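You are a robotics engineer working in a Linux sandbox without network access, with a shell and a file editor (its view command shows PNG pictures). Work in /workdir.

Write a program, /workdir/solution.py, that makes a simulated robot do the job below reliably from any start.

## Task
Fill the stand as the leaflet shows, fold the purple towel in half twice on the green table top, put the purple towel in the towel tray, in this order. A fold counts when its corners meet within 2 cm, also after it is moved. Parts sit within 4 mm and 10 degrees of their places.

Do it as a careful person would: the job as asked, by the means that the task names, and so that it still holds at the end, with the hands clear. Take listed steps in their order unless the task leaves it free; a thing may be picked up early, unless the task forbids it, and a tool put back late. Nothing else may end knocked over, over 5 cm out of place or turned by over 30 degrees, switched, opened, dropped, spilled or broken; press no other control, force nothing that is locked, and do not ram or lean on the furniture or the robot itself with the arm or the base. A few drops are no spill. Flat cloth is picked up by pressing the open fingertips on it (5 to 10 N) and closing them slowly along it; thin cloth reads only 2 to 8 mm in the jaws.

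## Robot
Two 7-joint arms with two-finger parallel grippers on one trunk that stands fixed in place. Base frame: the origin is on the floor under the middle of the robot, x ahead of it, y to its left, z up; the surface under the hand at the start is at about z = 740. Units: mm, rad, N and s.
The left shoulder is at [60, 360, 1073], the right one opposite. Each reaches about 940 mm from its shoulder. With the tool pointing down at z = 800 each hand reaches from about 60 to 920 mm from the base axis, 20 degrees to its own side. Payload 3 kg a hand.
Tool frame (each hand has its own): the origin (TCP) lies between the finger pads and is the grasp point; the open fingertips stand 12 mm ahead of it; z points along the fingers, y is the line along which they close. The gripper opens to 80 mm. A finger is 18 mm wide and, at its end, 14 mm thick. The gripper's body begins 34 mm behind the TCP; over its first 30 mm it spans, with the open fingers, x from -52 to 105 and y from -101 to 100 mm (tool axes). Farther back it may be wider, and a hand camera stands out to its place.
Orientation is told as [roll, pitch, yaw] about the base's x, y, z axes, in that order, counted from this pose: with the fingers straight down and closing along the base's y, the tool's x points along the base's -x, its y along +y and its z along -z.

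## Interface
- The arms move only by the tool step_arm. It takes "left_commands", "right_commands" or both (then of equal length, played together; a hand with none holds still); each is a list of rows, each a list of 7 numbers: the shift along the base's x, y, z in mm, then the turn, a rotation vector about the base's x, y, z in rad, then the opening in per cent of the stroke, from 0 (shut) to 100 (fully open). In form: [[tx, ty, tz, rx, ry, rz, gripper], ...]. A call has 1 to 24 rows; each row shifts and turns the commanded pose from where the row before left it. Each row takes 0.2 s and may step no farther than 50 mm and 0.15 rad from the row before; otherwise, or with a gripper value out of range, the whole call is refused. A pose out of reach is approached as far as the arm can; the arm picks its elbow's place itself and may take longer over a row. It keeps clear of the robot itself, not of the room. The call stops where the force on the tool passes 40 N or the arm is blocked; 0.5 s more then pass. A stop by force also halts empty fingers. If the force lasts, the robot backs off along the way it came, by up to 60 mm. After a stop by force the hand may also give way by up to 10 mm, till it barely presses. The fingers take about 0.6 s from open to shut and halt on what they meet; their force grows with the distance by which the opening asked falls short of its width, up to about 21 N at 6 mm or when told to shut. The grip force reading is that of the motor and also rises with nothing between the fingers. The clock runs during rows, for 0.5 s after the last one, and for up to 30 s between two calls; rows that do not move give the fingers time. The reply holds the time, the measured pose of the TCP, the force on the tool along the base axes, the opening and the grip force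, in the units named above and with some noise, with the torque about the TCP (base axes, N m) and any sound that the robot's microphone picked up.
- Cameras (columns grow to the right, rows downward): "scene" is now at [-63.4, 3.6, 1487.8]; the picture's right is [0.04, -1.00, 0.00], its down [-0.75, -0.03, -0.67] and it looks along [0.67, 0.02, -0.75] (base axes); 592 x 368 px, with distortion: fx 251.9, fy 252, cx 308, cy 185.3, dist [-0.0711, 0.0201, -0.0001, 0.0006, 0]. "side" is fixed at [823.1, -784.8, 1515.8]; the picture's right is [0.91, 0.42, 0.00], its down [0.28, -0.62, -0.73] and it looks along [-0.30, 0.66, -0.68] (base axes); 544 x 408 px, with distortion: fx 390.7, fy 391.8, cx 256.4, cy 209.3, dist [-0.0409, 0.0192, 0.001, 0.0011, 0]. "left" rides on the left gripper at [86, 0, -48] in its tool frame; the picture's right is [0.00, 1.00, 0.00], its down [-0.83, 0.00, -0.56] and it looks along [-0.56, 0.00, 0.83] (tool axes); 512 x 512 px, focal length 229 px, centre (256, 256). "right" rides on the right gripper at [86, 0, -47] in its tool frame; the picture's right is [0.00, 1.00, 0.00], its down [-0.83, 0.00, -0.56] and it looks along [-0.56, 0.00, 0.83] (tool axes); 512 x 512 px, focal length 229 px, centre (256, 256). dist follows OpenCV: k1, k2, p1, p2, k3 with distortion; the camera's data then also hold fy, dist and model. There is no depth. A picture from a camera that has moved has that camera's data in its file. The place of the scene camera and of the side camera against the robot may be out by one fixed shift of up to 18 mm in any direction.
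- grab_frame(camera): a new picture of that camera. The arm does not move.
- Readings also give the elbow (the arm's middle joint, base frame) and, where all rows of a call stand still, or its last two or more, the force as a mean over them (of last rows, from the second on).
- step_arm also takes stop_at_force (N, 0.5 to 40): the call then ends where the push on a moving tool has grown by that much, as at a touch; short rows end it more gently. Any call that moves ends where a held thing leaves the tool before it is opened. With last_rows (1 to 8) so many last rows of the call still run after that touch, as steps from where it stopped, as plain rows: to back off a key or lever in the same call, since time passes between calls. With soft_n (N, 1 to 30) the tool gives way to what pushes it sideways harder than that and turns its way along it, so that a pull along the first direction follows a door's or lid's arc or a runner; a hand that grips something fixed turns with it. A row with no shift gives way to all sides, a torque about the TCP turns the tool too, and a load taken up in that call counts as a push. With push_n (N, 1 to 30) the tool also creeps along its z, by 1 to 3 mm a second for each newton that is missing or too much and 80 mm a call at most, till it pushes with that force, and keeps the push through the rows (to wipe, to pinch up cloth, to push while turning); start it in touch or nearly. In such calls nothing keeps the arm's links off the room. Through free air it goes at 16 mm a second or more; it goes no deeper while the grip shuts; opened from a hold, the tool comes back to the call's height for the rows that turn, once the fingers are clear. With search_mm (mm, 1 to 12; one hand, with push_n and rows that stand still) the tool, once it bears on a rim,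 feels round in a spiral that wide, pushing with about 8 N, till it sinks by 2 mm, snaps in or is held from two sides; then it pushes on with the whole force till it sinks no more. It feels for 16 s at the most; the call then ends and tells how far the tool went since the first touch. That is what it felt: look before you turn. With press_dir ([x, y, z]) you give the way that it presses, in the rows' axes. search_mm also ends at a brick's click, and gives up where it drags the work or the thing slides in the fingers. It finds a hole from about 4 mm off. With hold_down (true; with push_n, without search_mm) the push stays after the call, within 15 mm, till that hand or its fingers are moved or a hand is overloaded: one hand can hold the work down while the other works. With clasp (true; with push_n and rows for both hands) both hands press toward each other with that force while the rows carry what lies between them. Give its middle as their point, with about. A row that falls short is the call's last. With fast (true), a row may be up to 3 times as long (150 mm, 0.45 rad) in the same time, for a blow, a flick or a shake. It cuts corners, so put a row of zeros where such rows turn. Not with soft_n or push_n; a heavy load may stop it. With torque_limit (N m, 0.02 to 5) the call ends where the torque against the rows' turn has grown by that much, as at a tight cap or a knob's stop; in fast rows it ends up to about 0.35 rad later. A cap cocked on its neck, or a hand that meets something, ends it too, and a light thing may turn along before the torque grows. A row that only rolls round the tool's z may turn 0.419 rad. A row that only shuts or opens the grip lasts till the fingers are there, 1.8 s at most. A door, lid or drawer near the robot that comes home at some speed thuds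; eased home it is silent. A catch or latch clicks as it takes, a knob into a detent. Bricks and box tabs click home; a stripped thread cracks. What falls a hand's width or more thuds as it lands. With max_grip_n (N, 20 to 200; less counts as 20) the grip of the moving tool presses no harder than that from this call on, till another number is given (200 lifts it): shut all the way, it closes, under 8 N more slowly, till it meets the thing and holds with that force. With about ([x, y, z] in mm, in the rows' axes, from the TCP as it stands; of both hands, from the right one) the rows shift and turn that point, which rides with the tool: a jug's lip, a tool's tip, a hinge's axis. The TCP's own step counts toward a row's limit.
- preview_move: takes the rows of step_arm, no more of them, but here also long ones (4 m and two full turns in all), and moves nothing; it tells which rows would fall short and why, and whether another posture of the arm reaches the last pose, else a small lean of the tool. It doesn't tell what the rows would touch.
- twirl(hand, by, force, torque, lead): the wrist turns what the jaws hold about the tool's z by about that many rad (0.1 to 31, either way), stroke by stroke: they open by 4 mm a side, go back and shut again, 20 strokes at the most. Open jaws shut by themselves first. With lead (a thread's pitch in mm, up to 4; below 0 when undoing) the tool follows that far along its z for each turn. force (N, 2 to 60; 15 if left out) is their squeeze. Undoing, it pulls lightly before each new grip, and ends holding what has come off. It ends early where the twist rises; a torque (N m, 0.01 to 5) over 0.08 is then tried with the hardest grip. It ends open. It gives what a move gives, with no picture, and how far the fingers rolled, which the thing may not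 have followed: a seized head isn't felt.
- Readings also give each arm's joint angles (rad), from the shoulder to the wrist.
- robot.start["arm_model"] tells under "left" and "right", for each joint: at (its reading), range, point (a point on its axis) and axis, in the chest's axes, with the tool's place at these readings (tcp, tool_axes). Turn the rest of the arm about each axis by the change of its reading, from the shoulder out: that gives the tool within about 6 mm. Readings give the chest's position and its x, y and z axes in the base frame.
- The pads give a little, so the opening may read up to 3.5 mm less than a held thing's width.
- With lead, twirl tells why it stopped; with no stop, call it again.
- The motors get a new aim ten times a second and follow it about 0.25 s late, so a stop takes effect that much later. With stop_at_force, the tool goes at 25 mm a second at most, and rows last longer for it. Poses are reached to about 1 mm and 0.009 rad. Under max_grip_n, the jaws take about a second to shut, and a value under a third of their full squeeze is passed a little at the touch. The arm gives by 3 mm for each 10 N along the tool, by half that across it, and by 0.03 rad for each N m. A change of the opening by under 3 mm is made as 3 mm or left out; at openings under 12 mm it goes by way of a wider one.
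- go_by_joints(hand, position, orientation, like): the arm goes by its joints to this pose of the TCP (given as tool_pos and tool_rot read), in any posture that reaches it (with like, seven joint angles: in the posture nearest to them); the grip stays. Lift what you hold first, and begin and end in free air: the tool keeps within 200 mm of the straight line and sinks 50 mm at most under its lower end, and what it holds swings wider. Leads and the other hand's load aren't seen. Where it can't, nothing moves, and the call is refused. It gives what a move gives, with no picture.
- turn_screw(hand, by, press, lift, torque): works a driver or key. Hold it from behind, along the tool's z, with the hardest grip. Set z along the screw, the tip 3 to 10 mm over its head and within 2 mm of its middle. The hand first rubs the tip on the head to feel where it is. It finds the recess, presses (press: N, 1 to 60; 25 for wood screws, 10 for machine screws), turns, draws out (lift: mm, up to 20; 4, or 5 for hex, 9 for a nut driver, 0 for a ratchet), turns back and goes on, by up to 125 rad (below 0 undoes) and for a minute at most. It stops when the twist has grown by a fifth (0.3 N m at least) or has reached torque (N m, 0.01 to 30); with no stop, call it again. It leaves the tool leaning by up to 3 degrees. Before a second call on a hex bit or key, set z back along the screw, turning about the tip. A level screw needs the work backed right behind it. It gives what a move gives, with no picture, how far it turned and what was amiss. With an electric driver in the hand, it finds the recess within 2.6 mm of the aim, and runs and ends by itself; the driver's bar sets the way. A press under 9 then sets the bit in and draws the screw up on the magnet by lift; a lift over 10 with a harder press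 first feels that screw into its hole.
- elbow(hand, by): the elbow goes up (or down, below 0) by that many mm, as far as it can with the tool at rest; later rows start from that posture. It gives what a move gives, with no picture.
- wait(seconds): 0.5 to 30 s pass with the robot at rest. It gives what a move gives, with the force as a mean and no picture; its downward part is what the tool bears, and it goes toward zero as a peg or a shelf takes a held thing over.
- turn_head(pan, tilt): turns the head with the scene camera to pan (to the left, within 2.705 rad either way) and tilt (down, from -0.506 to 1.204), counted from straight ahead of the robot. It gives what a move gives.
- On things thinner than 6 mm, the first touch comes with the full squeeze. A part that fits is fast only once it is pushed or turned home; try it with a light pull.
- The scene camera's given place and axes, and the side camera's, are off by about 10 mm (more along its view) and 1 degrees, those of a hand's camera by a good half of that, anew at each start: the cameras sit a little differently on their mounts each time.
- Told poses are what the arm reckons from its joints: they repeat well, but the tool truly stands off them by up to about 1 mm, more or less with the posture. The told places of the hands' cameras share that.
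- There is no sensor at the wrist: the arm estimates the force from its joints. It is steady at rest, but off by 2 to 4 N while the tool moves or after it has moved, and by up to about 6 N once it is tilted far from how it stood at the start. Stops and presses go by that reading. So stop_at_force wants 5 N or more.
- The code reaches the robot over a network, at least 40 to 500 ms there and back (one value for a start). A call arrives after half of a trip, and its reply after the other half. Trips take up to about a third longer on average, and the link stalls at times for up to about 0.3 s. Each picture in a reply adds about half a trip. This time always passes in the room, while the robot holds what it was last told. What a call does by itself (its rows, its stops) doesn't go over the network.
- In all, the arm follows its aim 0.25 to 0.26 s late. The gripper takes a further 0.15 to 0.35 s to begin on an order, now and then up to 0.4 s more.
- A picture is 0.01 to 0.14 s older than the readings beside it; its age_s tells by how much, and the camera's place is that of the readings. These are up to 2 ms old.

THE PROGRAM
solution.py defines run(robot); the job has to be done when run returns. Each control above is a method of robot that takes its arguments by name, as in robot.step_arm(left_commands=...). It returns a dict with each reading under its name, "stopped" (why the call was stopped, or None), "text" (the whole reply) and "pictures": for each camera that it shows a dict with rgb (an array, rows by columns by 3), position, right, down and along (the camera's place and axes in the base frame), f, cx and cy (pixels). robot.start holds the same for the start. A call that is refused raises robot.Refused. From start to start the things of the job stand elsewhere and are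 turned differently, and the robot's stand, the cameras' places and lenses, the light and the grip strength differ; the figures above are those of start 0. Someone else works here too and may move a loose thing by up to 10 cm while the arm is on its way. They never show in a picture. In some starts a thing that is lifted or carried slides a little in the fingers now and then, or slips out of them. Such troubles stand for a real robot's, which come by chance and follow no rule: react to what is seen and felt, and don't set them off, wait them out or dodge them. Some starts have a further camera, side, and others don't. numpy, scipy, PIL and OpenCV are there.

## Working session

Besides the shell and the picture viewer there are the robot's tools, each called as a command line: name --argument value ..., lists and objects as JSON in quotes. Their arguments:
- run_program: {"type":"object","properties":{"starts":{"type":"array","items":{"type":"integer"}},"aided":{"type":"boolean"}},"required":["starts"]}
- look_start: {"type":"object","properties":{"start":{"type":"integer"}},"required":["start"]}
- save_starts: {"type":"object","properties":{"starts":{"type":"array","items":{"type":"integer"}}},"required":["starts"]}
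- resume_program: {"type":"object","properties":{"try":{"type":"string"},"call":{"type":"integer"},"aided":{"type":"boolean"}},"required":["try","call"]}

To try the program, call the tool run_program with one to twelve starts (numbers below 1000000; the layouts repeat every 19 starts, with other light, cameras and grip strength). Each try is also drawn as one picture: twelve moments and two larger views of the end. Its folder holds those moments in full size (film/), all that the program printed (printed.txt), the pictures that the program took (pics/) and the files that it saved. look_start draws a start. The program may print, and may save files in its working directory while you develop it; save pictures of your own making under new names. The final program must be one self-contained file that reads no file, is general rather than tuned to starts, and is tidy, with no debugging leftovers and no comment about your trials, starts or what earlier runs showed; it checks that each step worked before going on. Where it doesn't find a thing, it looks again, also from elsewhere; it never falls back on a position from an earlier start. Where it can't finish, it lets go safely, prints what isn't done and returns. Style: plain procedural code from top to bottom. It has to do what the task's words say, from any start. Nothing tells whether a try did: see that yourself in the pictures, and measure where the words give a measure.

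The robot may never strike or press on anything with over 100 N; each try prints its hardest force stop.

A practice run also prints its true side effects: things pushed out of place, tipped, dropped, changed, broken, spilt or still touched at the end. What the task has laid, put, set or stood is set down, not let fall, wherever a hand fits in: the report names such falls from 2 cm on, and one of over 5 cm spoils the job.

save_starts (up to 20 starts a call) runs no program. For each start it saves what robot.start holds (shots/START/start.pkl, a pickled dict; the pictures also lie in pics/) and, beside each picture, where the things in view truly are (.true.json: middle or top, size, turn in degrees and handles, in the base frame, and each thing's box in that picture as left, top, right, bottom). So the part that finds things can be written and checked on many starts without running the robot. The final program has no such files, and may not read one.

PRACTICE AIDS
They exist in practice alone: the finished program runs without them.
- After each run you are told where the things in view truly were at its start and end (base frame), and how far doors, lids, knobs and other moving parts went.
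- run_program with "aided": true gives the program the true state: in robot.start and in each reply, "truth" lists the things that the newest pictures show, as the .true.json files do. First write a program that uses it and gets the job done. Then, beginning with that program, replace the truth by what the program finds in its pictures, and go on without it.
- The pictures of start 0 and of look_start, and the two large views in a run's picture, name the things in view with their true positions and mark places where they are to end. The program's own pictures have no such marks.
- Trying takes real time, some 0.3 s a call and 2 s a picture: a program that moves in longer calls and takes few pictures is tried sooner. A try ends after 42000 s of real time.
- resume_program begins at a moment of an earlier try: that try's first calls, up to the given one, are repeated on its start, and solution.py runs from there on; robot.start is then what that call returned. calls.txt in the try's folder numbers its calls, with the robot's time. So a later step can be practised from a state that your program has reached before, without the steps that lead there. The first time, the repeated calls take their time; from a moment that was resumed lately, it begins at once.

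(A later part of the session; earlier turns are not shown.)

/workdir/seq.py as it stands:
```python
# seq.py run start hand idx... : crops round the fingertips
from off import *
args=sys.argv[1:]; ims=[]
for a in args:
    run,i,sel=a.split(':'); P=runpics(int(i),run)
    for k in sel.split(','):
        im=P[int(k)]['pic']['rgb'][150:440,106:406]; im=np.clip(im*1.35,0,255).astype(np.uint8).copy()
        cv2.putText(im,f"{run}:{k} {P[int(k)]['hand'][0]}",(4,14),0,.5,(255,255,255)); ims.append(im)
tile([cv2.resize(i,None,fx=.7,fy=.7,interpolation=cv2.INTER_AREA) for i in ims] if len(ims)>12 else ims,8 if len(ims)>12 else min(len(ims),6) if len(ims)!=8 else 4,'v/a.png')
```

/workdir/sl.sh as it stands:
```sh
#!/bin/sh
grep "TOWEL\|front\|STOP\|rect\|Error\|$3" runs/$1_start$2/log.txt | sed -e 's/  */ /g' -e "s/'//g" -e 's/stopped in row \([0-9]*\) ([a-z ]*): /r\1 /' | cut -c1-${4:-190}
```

resume_program --try "009_start2" --call 145 --aided true

```text
start 2: the program ran to its end; ended at 293 s after 19 calls; force stops 0; side effects: none; picture: runs/018_start2/film.png
truly, at the start (base frame, mm): guest stand middle [627.0, 390.0, 751.0], turned 35.0 degrees; guest beaker middle [691.0, 15.0, 778.0], turned -153.0 degrees; small shampoo bottle middle [539.0, 35.0, 778.0], turned -157.0 degrees; small bath foam bottle middle [491.0, 101.0, 778.0], turned -105.0 degrees; small lotion bottle middle [565.0, 182.0, 778.0], turned -109.0 degrees; guest soap middle [444.0, 198.0, 751.0], turned 31.0 degrees; purple towel middle [632.0, -106.0, 763.0], its own corners [[521.0, -160.0, 743.0], [632.0, -199.0, 767.0], [789.0, -146.0, 743.0], [570.0, -166.0, 793.0]], 26% lying open; green table top top [715.0, -100.0, 740.0], turned -90.0 degrees; towel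 tray top [603.0, -534.0, 744.0], turned -117.0 degrees; towel tray middle [603.0, -534.0, 752.0], turned -117.0 degrees
truly, at the end (base frame, mm): guest stand middle [628.0, 390.0, 751.0], turned 34.0 degrees; guest beaker middle [593.0, 443.0, 784.0], turned -118.0 degrees; small shampoo bottle middle [597.0, 360.0, 784.0], turned -167.0 degrees; small bath foam bottle middle [633.0, 384.0, 784.0], turned -114.0 degrees; small lotion bottle middle [668.0, 408.0, 784.0], turned -36.0 degrees; guest soap middle [667.0, 336.0, 757.0], turned 34.0 degrees; purple towel middle [647.0, -15.0, 749.0], its own corners [[628.0, -237.0, 757.0], [676.0, -243.0, 743.0], [686.0, 189.0, 743.0], [647.0, 177.0, 761.0]], 41% lying open; green table top top [715.0, -100.0, 740.0], turned -90.0 degrees; towel tray top [603.0, -534.0, 744.0], turned -117.0 degrees; guest stand leaflet middle [912.0, 212.0, 873.0], turned -97.0 degrees; towel tray middle [603.0, -534.0, 752.0], turned -117.0 degrees
```

resume_program --try "009_start2" --call 145 --aided true

```text
start 2: the program ran to its end; ended at 295 s after 19 calls; force stops 0; side effects: none; picture: runs/019_start2/film.png
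truly, at the start (base frame, mm): guest stand middle [627.0, 390.0, 751.0], turned 35.0 degrees; guest beaker middle [691.0, 15.0, 778.0], turned -153.0 degrees; small shampoo bottle middle [539.0, 35.0, 778.0], turned -157.0 degrees; small bath foam bottle middle [491.0, 101.0, 778.0], turned -105.0 degrees; small lotion bottle middle [565.0, 182.0, 778.0], turned -109.0 degrees; guest soap middle [444.0, 198.0, 751.0], turned 31.0 degrees; purple towel middle [632.0, -106.0, 763.0], its own corners [[521.0, -160.0, 743.0], [632.0, -199.0, 767.0], [789.0, -146.0, 743.0], [570.0, -166.0, 793.0]], 26% lying open; green table top top [715.0, -100.0, 740.0], turned -90.0 degrees; towel tray top [603.0, -534.0, 744.0], turned -117.0 degrees; towel tray middle [603.0, -534.0, 752.0], turned -117.0 degrees
truly, at the end (base frame, mm): guest stand middle [628.0, 390.0, 751.0], turned 34.0 degrees; guest beaker middle [593.0, 443.0, 784.0], turned -118.0 degrees; small shampoo bottle middle [597.0, 360.0, 784.0], turned -167.0 degrees; small bath foam bottle middle [633.0, 384.0, 784.0], turned -114.0 degrees; small lotion bottle middle [668.0, 408.0, 784.0], turned -36.0 degrees; guest soap middle [667.0, 336.0, 757.0], turned 34.0 degrees; purple towel middle [514.0, -7.0, 747.0], its own corners [[547.0, -236.0, 743.0], [562.0, -239.0, 745.0], [591.0, 214.0, 745.0], [577.0, 215.0, 743.0]], 51% lying open; green table top top [715.0, -100.0, 740.0], turned -90.0 degrees; towel tray top [603.0, -534.0, 744.0], turned -117.0 degrees; towel tray middle [603.0, -534.0, 752.0], turned -117.0 degrees
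```

```bash
cd /workdir; for r in 017 018 019; do ./sl.sh $r 2 "\. 1 {push_n\|\. 6 \|\. 4 l" 170; done; python3 seq.py 017:2:0,4,6,8,1,5,7,9 018:2:0,4,6,8,1,5,7,9 019:2:2,4,6,8,3,5,7,9
```

```text
[7] 280/40 TOWEL [[416, -189, 742], [678, -241, 747], [686, 183, 743], [432, 196, 743]] open 0.94 top 757.0
[10] 284/61 TOWEL [[531, -195, 844], [679, -240, 748], [686, 184, 743], [547, 180, 830]] open 0.54 top 858.0
[13] 287/89 TOWEL [[648, -202, 758], [678, -239, 743], [688, 186, 743], [663, 182, 759]] open 0.42 top 772.0
[14] 290/102 . 6 l [686.0, 182.1, 773.6] [-0.06 -0. -0.01] F[0.9, -0.6, 0.2] g46.4 r [661.8, -220.4, 772.9] [-0.05 -0. 0. ] F[0.1, 0.2, 3.0] g45.8 
[16] 290/106 TOWEL [[639, -229, 763], [679, -235, 743], [688, 193, 743], [660, 199, 768]] open 0.42 top 775.0
[19] 292/114 TOWEL [[639, -228, 763], [679, -235, 743], [688, 193, 743], [660, 198, 769]] open 0.42 top 775.0
[7] 280/46 TOWEL [[409, -189, 741], [673, -243, 747], [686, 182, 743], [433, 196, 742]] open 0.94 top 757.0
[10] 284/75 TOWEL [[520, -195, 850], [674, -242, 748], [686, 182, 743], [541, 184, 838]] open 0.55 top 867.0
[13] 287/98 TOWEL [[635, -202, 771], [676, -242, 743], [687, 183, 742], [652, 175, 761]] open 0.4 top 787.0
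[14] 289/116 . 6 l [686.5, 182.8, 773.4] [-0.06 0.55 -0. ] F[-0.4, -1.1, 0.0] g46.4 r [661.5, -220.5, 772.8] [-0.06 0.54 0. ] F[-1.6, 0.9, 1.2] g46.4 
[16] 289/122 TOWEL [[628, -236, 757], [676, -243, 743], [684, 188, 743], [647, 175, 761]] open 0.41 top 785.0
[19] 292/136 TOWEL [[628, -237, 757], [676, -243, 743], [686, 189, 743], [647, 177, 761]] open 0.41 top 784.0
[7] 282/76 TOWEL [[424, -231, 744], [666, -242, 747], [687, 211, 743], [453, 224, 743]] open 0.93 top 758.0
[10] 286/104 TOWEL [[610, -239, 764], [639, -241, 761], [664, 211, 764], [659, 208, 762]] open 0.12 top 897.0
[13] 290/154 TOWEL [[549, -236, 743], [564, -239, 745], [590, 214, 746], [576, 216, 743]] open 0.5 top 770.0
[16] 292/177 TOWEL [[547, -236, 743], [562, -239, 745], [591, 214, 745], [577, 215, 743]] open 0.51 top 760.0
[19] 295/187 TOWEL [[547, -236, 743], [562, -239, 745], [591, 214, 745], [577, 215, 743]] open 0.51 top 760.0
```

View /workdir/v/a.png

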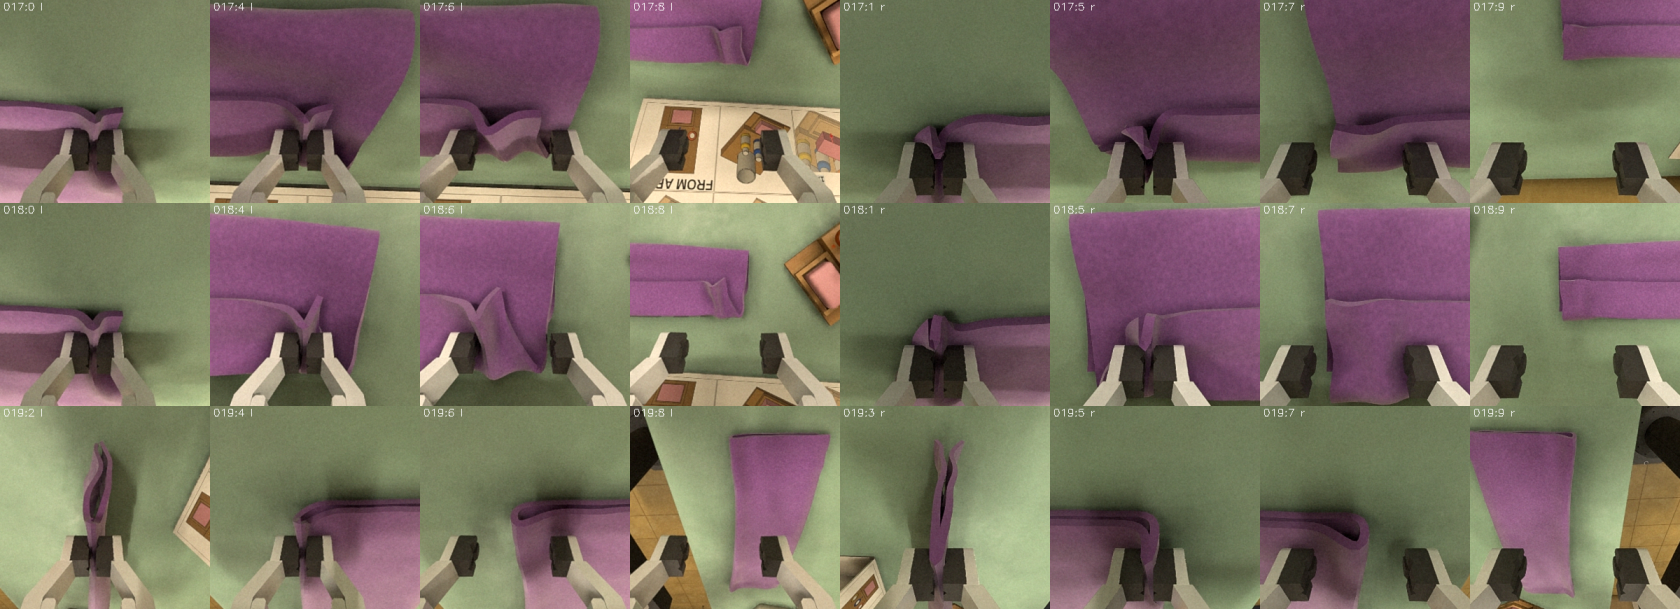

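```bash
cd /workdir && ls && wc -l src/*.py && cat src/p1_move.py
```

```text
build.sh
cal1.py
col.py
dv.py
ev.py
lg.sh
lib0.py
m1.py
mkstate.py
mont.py
off.py
pics
runs
seq.py
shots
sl.sh
solution.py
src
start0
t1.py
t2.py
t3.py
t4.py
t5.py
tw.py
v
   98 src/dev.py
   43 src/exp.py
  217 src/p1_move.py
  335 src/p2_see.py
  391 src/p3_stand.py
  276 src/p4_spread.py
   88 src/p5_fold.py
   21 src/p9_run.py
   14 src/state.py
 1483 total
"""Fill the guest stand, fold the purple towel twice and lay it in the towel tray.

Lengths are in mm and angles in rad, in the robot's base frame. A tool pose is
[x, y, z, yaw, pitch, roll]; the place of a thing on the table is [x, y, yaw].
"""
from itertools import permutations
from types import SimpleNamespace

import cv2
import numpy as np
from scipy.ndimage import binary_dilation, binary_fill_holes, gaussian_filter1d, map_coordinates, minimum_filter1d
from scipy.optimize import least_squares
from scipy.spatial.transform import Rotation

TABLE = 740.0
HANDS = ("left", "right")
SIDE = {"left": 1, "right": -1}
OTHER = {"left": "right", "right": "left"}
TOOL_DOWN = np.diag([-1.0, 1.0, -1.0])
CAMERA_IN_TOOL = np.array([86.0, 0.0, -48.0])
STROKE = 80.0
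TRAVEL = TABLE + 135


class Unfinished(Exception):
    """A step could not be done."""


# ---------------------------------------------------------------- geometry

def unit(vector):
    return vector / max(np.linalg.norm(vector), 1e-9)


def heading(angle):
    return np.array([np.cos(angle), np.sin(angle)])


def bearing(vector):
    return float(np.arctan2(vector[1], vector[0]))


def near_angle(angle, reference, period=2 * np.pi):
    """The angle, shifted by whole periods to lie nearest to the reference."""
    return reference + (angle - reference + period / 2) % period - period / 2


def turned(points, yaw):
    """Points (2-D or 3-D) turned about the vertical."""
    points = np.array(points, float)
    cos, sin = np.cos(yaw), np.sin(yaw)
    points[..., :2] = points[..., :2] @ np.array([[cos, sin], [-sin, cos]])
    return points


def placed(points, place):
    """Points of a thing's own frame, in the base frame when it stands at the place."""
    points = turned(points, place[2])
    points[..., :2] += place[:2]
    return points


def at_height(points, z):
    points = np.asarray(points, float)
    return np.concatenate([points, np.full(points.shape[:-1] + (1,), z)], axis=-1)


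def lattice(*axes):
    return np.stack(np.meshgrid(*axes, indexing="ij"), axis=-1).reshape(-1, len(axes)).astype(float)


def pose_at(xy, z, yaw, pitch=0.0, roll=0.0):
    return np.array([xy[0], xy[1], z, yaw, pitch, roll], float)


def raised(pose, by):
    return pose + np.array([0, 0, by, 0, 0, 0])


def at_level(pose, z):
    return raised(pose, z - pose[2])


def tool_axes(pose):
    return Rotation.from_euler("xyz", pose[[5, 4, 3]]).as_matrix() @ TOOL_DOWN


# ---------------------------------------------------------------- the arms

def shoulder(hand):
    return np.array([60.0, 360.0 * SIDE[hand], 1073.0])


def middle_yaw(hand, xy):
    """The tool's yaw with the last joint in the middle of its range."""
    return bearing(xy[:2] - shoulder(hand)[:2]) - SIDE[hand] * np.pi / 4


def wrist_yaw(hand, xy, yaw):
    return near_angle(yaw, middle_yaw(hand, xy))


def reach_margin(hand, pose):
    """How far the wrist is from being stretched out or folded up; below 0 is out of reach."""
    along = tool_axes(pose)[:, 2]
    back = shoulder(hand) - (pose[:3] - 207 * along)
    distance = np.hypot(back @ along, np.linalg.norm(back - (back @ along) * along) - 88)
    return min(712 - distance, distance - 215)


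def tool_pose(bot, hand):
    roll, pitch, yaw = bot.reply[hand + "_tool_rot"]
    last_joint = bot.reply[hand + "_joint angles"][6]
    position = np.array(bot.reply[hand + "_tool_pos"], float)
    expected = middle_yaw(hand, position) + SIDE[hand] * (last_joint + np.pi / 4)
    return np.r_[position, near_angle(yaw, expected), pitch, roll]


def finger_gap(bot, hand):
    return bot.reply[hand + "_finger_gap"]


def rows_along(start, poses, openings):
    """The rows of step_arm that lead from the start through the poses."""
    rows = []
    for pose, opening in zip(poses, openings):
        turn = Rotation.from_matrix(tool_axes(pose) @ tool_axes(start).T).as_rotvec()
        rows.append([float(v) for v in (*(pose[:3] - start[:3]), *turn, 100 * opening / STROKE)])
        start = pose
    return rows


def send(bot, rows, **options):
    """Play each hand's rows; tells whether all of them ran."""
    count = len(next(iter(rows.values())))
    for hand in rows:
        bot.opening[hand] = rows[hand][-1][6] * STROKE / 100
    for first in range(0, count, 24):
        commands = {hand + "_commands": rows[hand][first:first + 24] for hand in rows}
        bot.reply = bot.robot.step_arm(**commands, **options)
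        if bot.reply["stopped"]:
            return False
    return True


def move(bot, ways, step=45.0, opening=None, **options):
    """Lead each hand in `ways` through its pose or poses, starting and ending gently."""
    ways = {hand: np.vstack([tool_pose(bot, hand), way]) for hand, way in ways.items()}
    legs = np.max([np.maximum(np.linalg.norm(np.diff(way[:, :3], axis=0), axis=1) / step,
                              np.linalg.norm(np.diff(way[:, 3:], axis=0), axis=1) / 0.125)
                   for way in ways.values()], axis=0)
    marks = np.r_[0, np.cumsum(legs + 1e-6)]
    if marks[-1] > 2.1:
        speeds = np.r_[0.35, 0.7, np.ones(int(np.ceil(marks[-1] - 2.1))), 0.7, 0.35]
    else:
        speeds = np.ones(int(np.ceil(marks[-1])))
    times = np.cumsum(speeds) / speeds.sum() * marks[-1]
    rows = {}
    for hand, way in ways.items():
        poses = np.array([np.interp(times, marks, column) for column in way.T]).T
        gap = bot.opening[hand] if opening is None else opening
        rows[hand] = rows_along(way[0], poses, [gap] * len(poses))
    return send(bot, rows, **options)


def set_fingers(bot, hands, openings, **options):
    rows = [[0.0] * 6 + [100 * float(opening) / STROKE] for opening in openings]
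    return send(bot, {hand: rows for hand in hands}, **options)


def arrived(bot, hand, pose, within=4.0):
    now = tool_pose(bot, hand)
    return np.linalg.norm(now[:3] - pose[:3]) < within and np.abs(now[3:] - pose[3:]).max() < 0.05


def can_follow(bot, hand, way):
    """Asks the robot whether the hand can go through the poses from where it is."""
    way = np.vstack([tool_pose(bot, hand), way])
    poses = [a + (b - a) * share for a, b in zip(way, way[1:]) for share in (0.34, 0.67, 1.0)]
    rows = rows_along(way[0], poses, [bot.opening[hand]] * len(poses))
    try:
        return "fall short" not in bot.robot.preview_move(**{hand + "_commands": rows})["text"]
    except bot.robot.Refused:
        return False


def straighten(bot, hand, pose):
    """Go by the joints to a pose in free air, with the elbow up and a little outward."""
    azimuth = bearing(pose[:2] - shoulder(hand)[:2])
    last_joint = SIDE[hand] * (pose[3] - azimuth)
    like = [-SIDE[hand] * azimuth, 0.2, 0.0, 1.9, 0.0, 1.1, float(np.clip(last_joint, -3.5, 2.0))]
    orientation = [float(pose[5]), float(pose[4]), near_angle(float(pose[3]), 0.0)]
    try:
        bot.reply = bot.robot.go_by_joints(hand=hand, position=[float(v) for v in pose[:3]],
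                                           orientation=orientation, like=like)
    except bot.robot.Refused:
        return False
    return arrived(bot, hand, pose)


def rest_pose(hand):
    return pose_at((360, 540 * SIDE[hand]), 1090, 0.0)


def travel(bot, goals, level=TRAVEL, opening=None):
    """Take empty hands up, across and down to their goals."""
    ways = {}
    for hand, goal in goals.items():
        now = tool_pose(bot, hand)
        ways[hand] = [at_level(now, max(now[2], level)), at_level(goal, max(goal[2], level)), goal]
    move(bot, ways, opening=opening)
    for hand, goal in goals.items():
        if not arrived(bot, hand, goal):
            move(bot, {hand: ways[hand][1:]})
    return all(arrived(bot, hand, goal) for hand, goal in goals.items())
```

```bash
cd /workdir && cat src/p2_see.py
```

```text
# ---------------------------------------------------------------- pictures

# A pixel's tone is log(red / green), log(blue / green) and log(green), counted from the table's.
GREEN, WHITE, WOOD, PINK, PURPLE, ORANGE, YELLOW, BLUE, GREY = (1 << bit for bit in range(9))
PALETTE = {GREEN: (0.0, 0.0), WHITE: (0.17, 0.07), WOOD: (0.38, -0.30), PINK: (0.45, 0.15),
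           PURPLE: (0.45, 0.48), ORANGE: (0.74, -0.64), YELLOW: (0.29, -0.90), BLUE: (-0.32, 0.48)}
ANY = 511
# Mixes of red, green and blue that grow across an edge.
BRIGHTER, DARKER, LESS_RED, LESS_PALE = (0.6, 0.4, 0.0), (-0.7, -0.3, 0.0), (-1.0, 1.0, 0.0), (0.0, -0.5, -0.5)


def read_picture(bot, hand, picture):
    rgb = cv2.GaussianBlur(np.asarray(picture["rgb"], np.float32), (0, 0), 0.7)
    logs = np.log(rgb + 6)
    tone = np.dstack([logs[..., 0] - logs[..., 1], logs[..., 2] - logs[..., 1], logs[..., 1]])
    sparse = tone[::4, ::4].reshape(-1, 3)
    green = sparse[(sparse[:, 0] < 0) & (sparse[:, 0] - sparse[:, 1] < 0.3) & (sparse[:, 1] < -0.05)
                   & (sparse[:, 0] + sparse[:, 1] < -0.24) & (sparse[:, 2] > 3.8)]
    if len(green) > 600:
        bot.table_tone[hand] = np.median(green, axis=0)
    tone -= bot.table_tone[hand]
    distances = [(tone[..., 0] - a) ** 2 + (tone[..., 1] - b) ** 2 for a, b in PALETTE.values()]
    colour = np.array(list(PALETTE), np.uint16)[np.argmin(distances, axis=0)]
    colour[(colour == WHITE) & (tone[..., 2] < -0.35)] = GREY
    pose, half_gap = tool_pose(bot, hand), finger_gap(bot, hand) / 2
    own_outline = np.array([(12, half_gap, 15), (-10, half_gap - 3, 12), (25, 0, -34)]) @ tool_axes(pose).T + pose[:3]
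    view = SimpleNamespace(hand=hand, rgb=rgb, tone=tone, colour=colour, focal=float(picture["f"]),
                           centre=np.array([picture["cx"], picture["cy"]], float) - 0.5, own_outline=own_outline,
                           told_origin=np.array(picture["position"], float),
                           told_axes=np.array([picture[k] for k in ("right", "down", "along")], float))
    return correct_view(view, bot.mount_error[hand])


def correct_view(view, error):
    """Apply the mount error of the camera: a shift in mm and a turn in mrad, in its own axes."""
    view.origin = view.told_origin + error[:3] @ view.told_axes
    view.axes = Rotation.from_rotvec(error[3:] / 1000).as_matrix() @ view.told_axes
    return view


def look(bot, hand):
    return read_picture(bot, hand, bot.robot.grab_frame(camera=hand)["pictures"][hand])


def project(view, points):
    local = (points - view.origin) @ view.axes.T
    return view.focal * local[..., :2] / np.maximum(local[..., 2:], 1e-3) + view.centre


def in_sight(view, pixels):
    """Which pixels lie in the picture, clear of the hand's own fingers and body."""
    fingertip, pad, body = project(view, view.own_outline)
    aside = np.abs(pixels[..., 0] - view.centre[0])
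    last_row = np.where(aside < pad[0] - view.centre[0] - abs(body[0] - view.centre[0]),
                        min(body[1], 2 * view.centre[1] - 1), fingertip[1] - 4)
    return (aside < view.centre[0] - 1) & (pixels[..., 1] >= 1) & (pixels[..., 1] <= last_row)


def colours_at(view, points):
    """The colour seen toward each point; 0 where the point is not in sight."""
    pixels = project(view, points)
    seen = in_sight(view, pixels)
    index = np.where(seen[..., None], pixels + 0.5, 0).astype(int)
    return view.colour[index[..., 1], index[..., 0]] * seen


def table_points(view, z=TABLE):
    """For each pixel, the x and y at which its ray comes down to this height."""
    rows, columns = np.indices(view.colour.shape)
    rays = at_height((np.dstack([columns, rows]) - view.centre) / view.focal, 1.0) @ view.axes
    return view.origin[:2] + rays[..., :2] * (z - view.origin[2]) / np.minimum(rays[..., 2:], -1e-3)


def viewpoint(target, yaw, pitch, distance, right=0.0, down=-0.2):
    """The tool pose whose camera has the target at this distance and place in the picture."""
    pose = pose_at((0, 0), 0, yaw, pitch)
    ray = unit(np.array([-0.56 - 0.83 * down, right, 0.83 - 0.56 * down]))
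    pose[:3] = target - tool_axes(pose) @ (CAMERA_IN_TOOL + distance * ray)
    return pose


# ---------------------------------------------------------------- shapes of the things

def circle(radius, z, count, centre=(0, 0)):
    """Points of a level circle and their outward normals."""
    normals = at_height(heading(np.arange(count) * 2 * np.pi / count).T, 0)
    return at_height(centre, TABLE + z) + radius * normals, normals


def rectangle(x0, x1, y0, y1, z, count, sides=range(4)):
    """Points on the sides of a level rectangle and their outward normals."""
    corners = np.array([(x1, y0), (x1, y1), (x0, y1), (x0, y0), (x1, y0)], float)
    shares = np.linspace(0.12, 0.88, count)[:, None]
    points = [corners[i] + shares * (corners[i + 1] - corners[i]) for i in sides]
    normals = [np.tile(heading(i * np.pi / 2), (count, 1)) for i in sides]
    return at_height(np.vstack(points), TABLE + z), at_height(np.vstack(normals), 0)


def facing_up(points):
    points = np.atleast_2d(np.array(points, float))
    return points, np.tile([0.0, 0.0, 1.0], (len(points), 1))


def surface(patches, turns=0.0):
    """A thing's look: points, normals and the colours they may show, and the turns to try."""
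    return SimpleNamespace(points=np.vstack([p for (p, _), _ in patches]),
                           normals=np.vstack([n for (_, n), _ in patches]),
                           colours=np.concatenate([[c] * len(p) for (p, _), c in patches]).astype(np.uint16),
                           turns=np.atleast_1d(turns))


def outline(inner=(), outer=()):
    """A thing's edges: points, normals and the mix that grows outward across each.

    An outer edge counts only where the wall under it is hidden.
    """
    pieces = [*inner, *outer]
    points = np.vstack([p for (p, _), _ in pieces])
    return SimpleNamespace(points=points, normals=np.vstack([n for (_, n), _ in pieces]),
                           mixes=np.vstack([[mix] * len(p) for (p, _), mix in pieces]),
                           inner=np.arange(len(points)) < sum(len(p) for (p, _), _ in inner))


def column(radius, height):
    """Points all over an upright cylinder."""
    return np.vstack([circle(radius, z, int(radius) + 4)[0] for z in np.arange(height, 0, -14)])


ALL_ROUND = np.arange(-np.pi, np.pi, np.pi / 24)
HALF_ROUND = ALL_ROUND[12:36]
STAND_TOP = TABLE + 22
STAND_FLOOR = TABLE + 6
BEAKER_HOLE = (0.0, 63.5)
BOTTLE_HOLES = {ORANGE: (-43.0, -6.5), BLUE: (0.0, -6.5), YELLOW: (43.0, -6.5)}
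SOAP_DISH = (0.0, -65.3)

STAND = SimpleNamespace(
    name="stand",
    look=surface([(facing_up(lattice([0, -56, -28, 28, 56], [22, 30], [STAND_TOP])), WOOD),
                  (facing_up(lattice([-56, -38, 38, 56], [50, 70, 90], [STAND_TOP])), WOOD),
                  (facing_up(lattice([-56, -20, 20, 56], [-55, -72, -90], [STAND_FLOOR])), WOOD | PINK),
                  (facing_up(circle(5, 17, 8, BOTTLE_HOLES[BLUE])[0]), BLUE | GREY | WHITE),
                  (facing_up(rectangle(-76, 76, -109, 109, 12, 7)[0]), ANY - WOOD)], ALL_ROUND),
    edges=outline(inner=[(circle(25.7, 22, 36, BEAKER_HOLE), BRIGHTER),
                         *((circle(14.4, 22, 20, hole), BRIGHTER) for hole in BOTTLE_HOLES.values()),
                         (rectangle(-34.4, 34.4, -88.8, -41.7, 14, 8), BRIGHTER)],
                  outer=[(rectangle(-64, 64, -34, 97.5, 22, 16, range(3)), LESS_RED)]),
    hull=np.vstack([lattice(np.linspace(-64, 64, 12), np.linspace(-34, 98, 12), [STAND_TOP]),
                    rectangle(-38, 38, -92, -38, 14, 9)[0], rectangle(-64, 64, -98, -34, 6, 12)[0]]))

TRAY_FLOOR = TABLE + 4
TRAY = SimpleNamespace(
    name="tray",
    look=surface([(facing_up(lattice([0, -60, 60], [0, -100, 100], [TRAY_FLOOR])), WHITE | GREY | PURPLE),
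                  (facing_up(rectangle(-100, 100, -140, 140, 15, 8)[0]), WHITE | GREY),
                  (facing_up(rectangle(-122, 122, -162, 162, 15, 8)[0]), GREEN | PURPLE)], HALF_ROUND),
    edges=outline(outer=[(rectangle(-110, 110, -150, 150, 25, 30), DARKER)]),
    hull=np.vstack([rectangle(-110, 110, -150, 150, 25, 20)[0], lattice([-108, 108], [-148, 148], [TABLE + 25])]))


def on_leaflet(across, up):
    """Points of the leaning leaflet, from the middle of its lower edge."""
    spots = lattice(across, up)
    return np.c_[0.47 * spots[:, 1], spots[:, 0], TABLE + 0.88 * spots[:, 1]]


LEAFLET = SimpleNamespace(
    name="leaflet",
    look=surface([(facing_up(on_leaflet(np.linspace(-200, 200, 20), [7])), WHITE),
                  (facing_up(on_leaflet([-202, 202], [20, 40, 70, 100, 140, 180, 230, 280])), WHITE),
                  (facing_up(lattice([-8], np.linspace(-200, 200, 20), [TABLE])), GREEN),
                  (facing_up(lattice([0, 5, 10], [-220, 220], [TABLE])), GREEN)], np.linspace(-0.5, 0.5, 11)),
    hull=np.vstack([on_leaflet(np.linspace(-212, 212, 29), np.linspace(0, 302, 21)),
                    lattice(np.linspace(0, 195, 14), [-212, 212], [TABLE + 5])]))


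def round_part(name, hint, upright, lying, edges, hull, width, grip_height, seat):
    """A part that stands on a round foot. When it lies, its top points along its x."""
    height, radius = hull[:, 2].max() - TABLE, width / 2
    laid_hull = np.c_[hull[:, 2] - TABLE - height / 2, hull[:, 1], TABLE + radius - hull[:, 0]]
    return SimpleNamespace(
        name=name, hint=hint, seat=seat,
        upright=SimpleNamespace(look=upright, edges=edges, hull=hull, height=height, grip_height=grip_height,
                                holds=[(0.0, 0.0, width)]),
        lying=SimpleNamespace(look=lying, edges=None, hull=laid_hull, height=width, grip_height=radius + 3.5,
                              holds=[(np.pi, height / 2 - grip_height, width), (0.0, 0.0, width)]))


def bottle(name, colour):
    cap = np.vstack([[0, 0, TABLE + 76], circle(5.5, 76, 8)[0]])
    hint = surface([(facing_up(circle(10, z, 6)[0]), colour) for z in (6, 13, 52)])
    upright = surface([(facing_up(cap), WHITE), (facing_up(circle(12, 56, 12)[0]), colour),
                       (circle(13.3, 8, 12), colour), (circle(13.3, 34, 8), WHITE | GREY),
                       (facing_up(circle(17, 76, 8)[0]), ANY - WHITE)])
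    lying = surface([(facing_up(lattice([-6, 4, -14, 28, 35], [0, -5, 5], [TABLE + 23])), WHITE | GREY),
                     (facing_up(lattice([-35, -28, -22, 14, 18], [0, -8, 8], [TABLE + 24])), colour),
                     (facing_up(rectangle(-43, 43, -18, 18, 13, 4)[0]), ANY - colour - WHITE)], ALL_ROUND)
    return round_part(name, hint, upright, lying, outline(outer=[(circle(9, 76, 28), LESS_PALE)]),
                      np.vstack([column(13.5, 60), circle(9, 76, 12)[0]]), 27.0, 50.0, BOTTLE_HOLES[colour])


def beaker():
    hint = surface([(facing_up(circle(radius, 35, 10)[0]), WHITE | GREY) for radius in (14, 21)])
    upright = surface([(facing_up(circle(24.2, 75, 20)[0]), WHITE), (facing_up(circle(9, 75, 8)[0]), GREY | GREEN),
                       (facing_up(circle(15, 75, 8)[0]), GREY | WHITE), (circle(25, 40, 8), WHITE | GREY),
                       (facing_up(circle(33, 75, 16)[0]), GREEN | GREY | PURPLE | WOOD)])
    lying = surface([(facing_up(lattice([0, -17, 17, -34, 34], [0, -15, 15], [TABLE + 46])), WHITE),
                     (facing_up(rectangle(-42, 42, -30, 30, 35, 5)[0]), GREEN | PURPLE | WOOD)], HALF_ROUND)
    edges = outline(inner=[(circle(22.9, 75, 36), BRIGHTER)], outer=[(circle(25.3, 75, 36), DARKER)])
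    return round_part("beaker", hint, upright, lying, edges, column(25.7, 75), 51.0, 56.0, BEAKER_HOLE)


def soap():
    look = surface([(facing_up(lattice([0, -27, 27], [0, -16, 16], [TABLE + 22])), PINK),
                    (facing_up(rectangle(-28, 28, -17, 17, 22, 4)[0]), PINK),
                    (facing_up(rectangle(-39, 39, -28, 28, 11, 4)[0]), ANY - PINK)], HALF_ROUND)
    holds = [(turn, offset, 64.0) for turn in (np.pi / 2, -np.pi / 2) for offset in (0.0, -7.0)]
    upright = SimpleNamespace(look=look, edges=outline(outer=[(rectangle(-32, 32, -21, 21, 18, 12), LESS_RED)]),
                              hull=lattice(np.linspace(-32, 32, 7), np.linspace(-21, 21, 5), [TABLE + 22]),
                              height=22.0, grip_height=23.0, holds=holds + [(0.0, 0.0, 42.0), (np.pi, 0.0, 42.0)])
    return SimpleNamespace(name="soap", hint=surface([(facing_up(circle(14, 20, 12)[0]), PINK)]), seat=SOAP_DISH,
                           upright=upright, lying=None)


def leaflet_parts():
    """The parts, in the order of the leaflet's steps."""
    return [beaker(), bottle("shampoo", ORANGE), bottle("bath foam", BLUE), bottle("lotion", YELLOW), soap()]


# ---------------------------------------------------------------- finding things

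def likeness(views, shape, spots, yaw, lift=0.0):
    """For each spot, the share of the shape's points in sight that show their colour there."""
    normals = turned(shape.normals, yaw)
    points = turned(shape.points, yaw)[None] + at_height(spots, lift)[:, None]
    hits, seen = np.zeros(len(spots)), np.zeros(len(spots))
    for view in views:
        colours = colours_at(view, points)
        colours[np.einsum("spk,pk->sp", view.origin - points, normals) <= 0] = 0
        hits += np.count_nonzero(colours & shape.colours, axis=1)
        seen += np.count_nonzero(colours, axis=1)
    return hits / np.maximum(seen, 0.6 * len(shape.points))


def find(views, shape, spots, spacing, lift=0.0):
    """The place among the spots where the shape fits the views best, and its likeness."""
    if len(shape.turns) > 1:
        middles = at_height(spots, shape.points[0, 2] + lift)
        spots = spots[np.any([colours_at(view, middles) > GREEN for view in views], axis=0)]
    if not len(spots):
        return np.zeros(3), 0.0
    scores = np.array([likeness(views, shape, spots, yaw, lift) for yaw in shape.turns])
    turn, spot = np.unravel_index(scores.argmax(), scores.shape)
    steps = np.linspace(-1.5, 1.5, 9)
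    turns = shape.turns[turn] + (steps * 0.09 if len(shape.turns) > 1 else np.zeros(1))
    spots = spots[spot] + lattice(steps * spacing, steps * spacing)
    scores = np.array([likeness(views, shape, spots, yaw, lift) for yaw in turns])
    turn, spot = np.nonzero(scores >= scores.max() - 0.02)
    return np.r_[spots[spot].mean(axis=0), turns[turn].mean()], scores.max()


def spots_round(xy, reach, spacing):
    steps = np.arange(-reach, reach + 1, spacing)
    return np.asarray(xy[:2]) + lattice(steps, steps)


def trace_edges(view, edges, place, reach, lift=0.0):
    """Where the edges show in the view: which were found, their pixels and normals there."""
    points = placed(edges.points, place) + [0, 0, lift]
    normals = turned(edges.normals, place[2])
    pixels = project(view, points)
    along = project(view, points + np.cross(normals, [0, 0, 1])) - pixels
    across = along[:, ::-1] * [-1, 1] / np.linalg.norm(along, axis=1, keepdims=True)
    across *= np.sign(np.sum((project(view, points + normals) - pixels) * across, axis=1, keepdims=True))
    offsets = np.arange(-reach - 1, reach + 1.01, 0.5)
    probes = pixels[:, None] + across[:, None] * offsets[:, None]
    values = sum(map_coordinates(view.rgb[..., k], [probes[..., 1], probes[..., 0]], order=1, mode="nearest")
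                 * edges.mixes[:, k:k + 1] for k in range(3))
    slope = values[:, 2:] - values[:, :-2]
    peak = np.argmax(slope[:, 1:-1], axis=1) + 1
    before, best, after = (slope[np.arange(len(peak)), peak + k] for k in (-1, 0, 1))
    shift = offsets[peak + 1] + np.clip((before - after) / np.minimum(before - 2 * best + after, -1e-6), -2, 2) / 4
    wall_hidden = np.sum((view.origin - points) * normals, axis=1) < 0
    found = (best > 3) & in_sight(view, pixels) & (edges.inner | wall_hidden)
    return found, (pixels + across * shift[:, None])[found], across[found]


def edge_errors(view, edges, place, lift, traced):
    found, pixels, across = traced
    return np.sum((project(view, placed(edges.points[found], place) + [0, 0, lift]) - pixels) * across, axis=1)


def fit_edges(view, edges, place, lift=0.0, loose_height=False):
    """The place refined on the edges in the view, the height shift, and the share of edges that agree."""
    guess = np.r_[place, lift]
    stiffness = np.array([0.01, 0.01, 0.5, 0.02 if loose_height else 100.0])
    for reach in (9, 6, 3, 2):
        traced = trace_edges(view, edges, guess[:3], reach, guess[3])
        if traced[0].sum() < 12:
            return place, lift, 0.0
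        start = np.r_[guess[:3], lift]
        guess = least_squares(lambda v: np.r_[edge_errors(view, edges, v[:3], v[3], traced), (v - start) * stiffness],
                              guess, loss="cauchy", f_scale=reach / 5, x_scale=[1, 1, 0.01, 1]).x
    agree = np.abs(edge_errors(view, edges, guess[:3], guess[3], traced)) < 0.85
    return guess[:3], guess[3], agree.sum() / len(edges.points)


def calibrate(bot, views, thing):
    """Find how a hand's camera truly sits, from its views of a thing; tells whether that worked."""
    def errors(values):
        misses = [edge_errors(correct_view(view, values[4:]), thing.edges, values[:3], values[3], edges)
                  for view, edges in traced]
        return np.concatenate(misses + [values[4:] * (0.06, 0.06, 0.02, 0.03, 0.03, 0.03), values[3:4]])

    values = np.r_[thing.place, np.zeros(7)]
    for lifts, reach in (((0, -10, 10, -20, 20), 32), ((0,), 8)):
        traced = []
        for view in views:
            rough = [(*find([view], thing.look, spots_round(values, reach, 8), 6, lift), lift) for lift in lifts]
            place, _, lift = max(rough, key=lambda found: found[1])
            place, lift, agree = fit_edges(view, thing.edges, place, lift, loose_height=True)
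            place[2] = near_angle(place[2], thing.place[2], np.pi)
            if agree > 0.3:
                traced.append((view, trace_edges(view, thing.edges, place, 2, lift)))
        if len(traced) < 4:
            return False
        values = least_squares(errors, values, loss="soft_l1", f_scale=0.5).x
        values = least_squares(errors, values, loss="cauchy", f_scale=0.4).x
        views = [correct_view(view, values[4:]) for view in views]
    if np.median(np.abs(errors(values))) > 0.35:
        return False
    thing.place, bot.mount_error[views[0].hand] = values[:3], values[4:]
    return True
```

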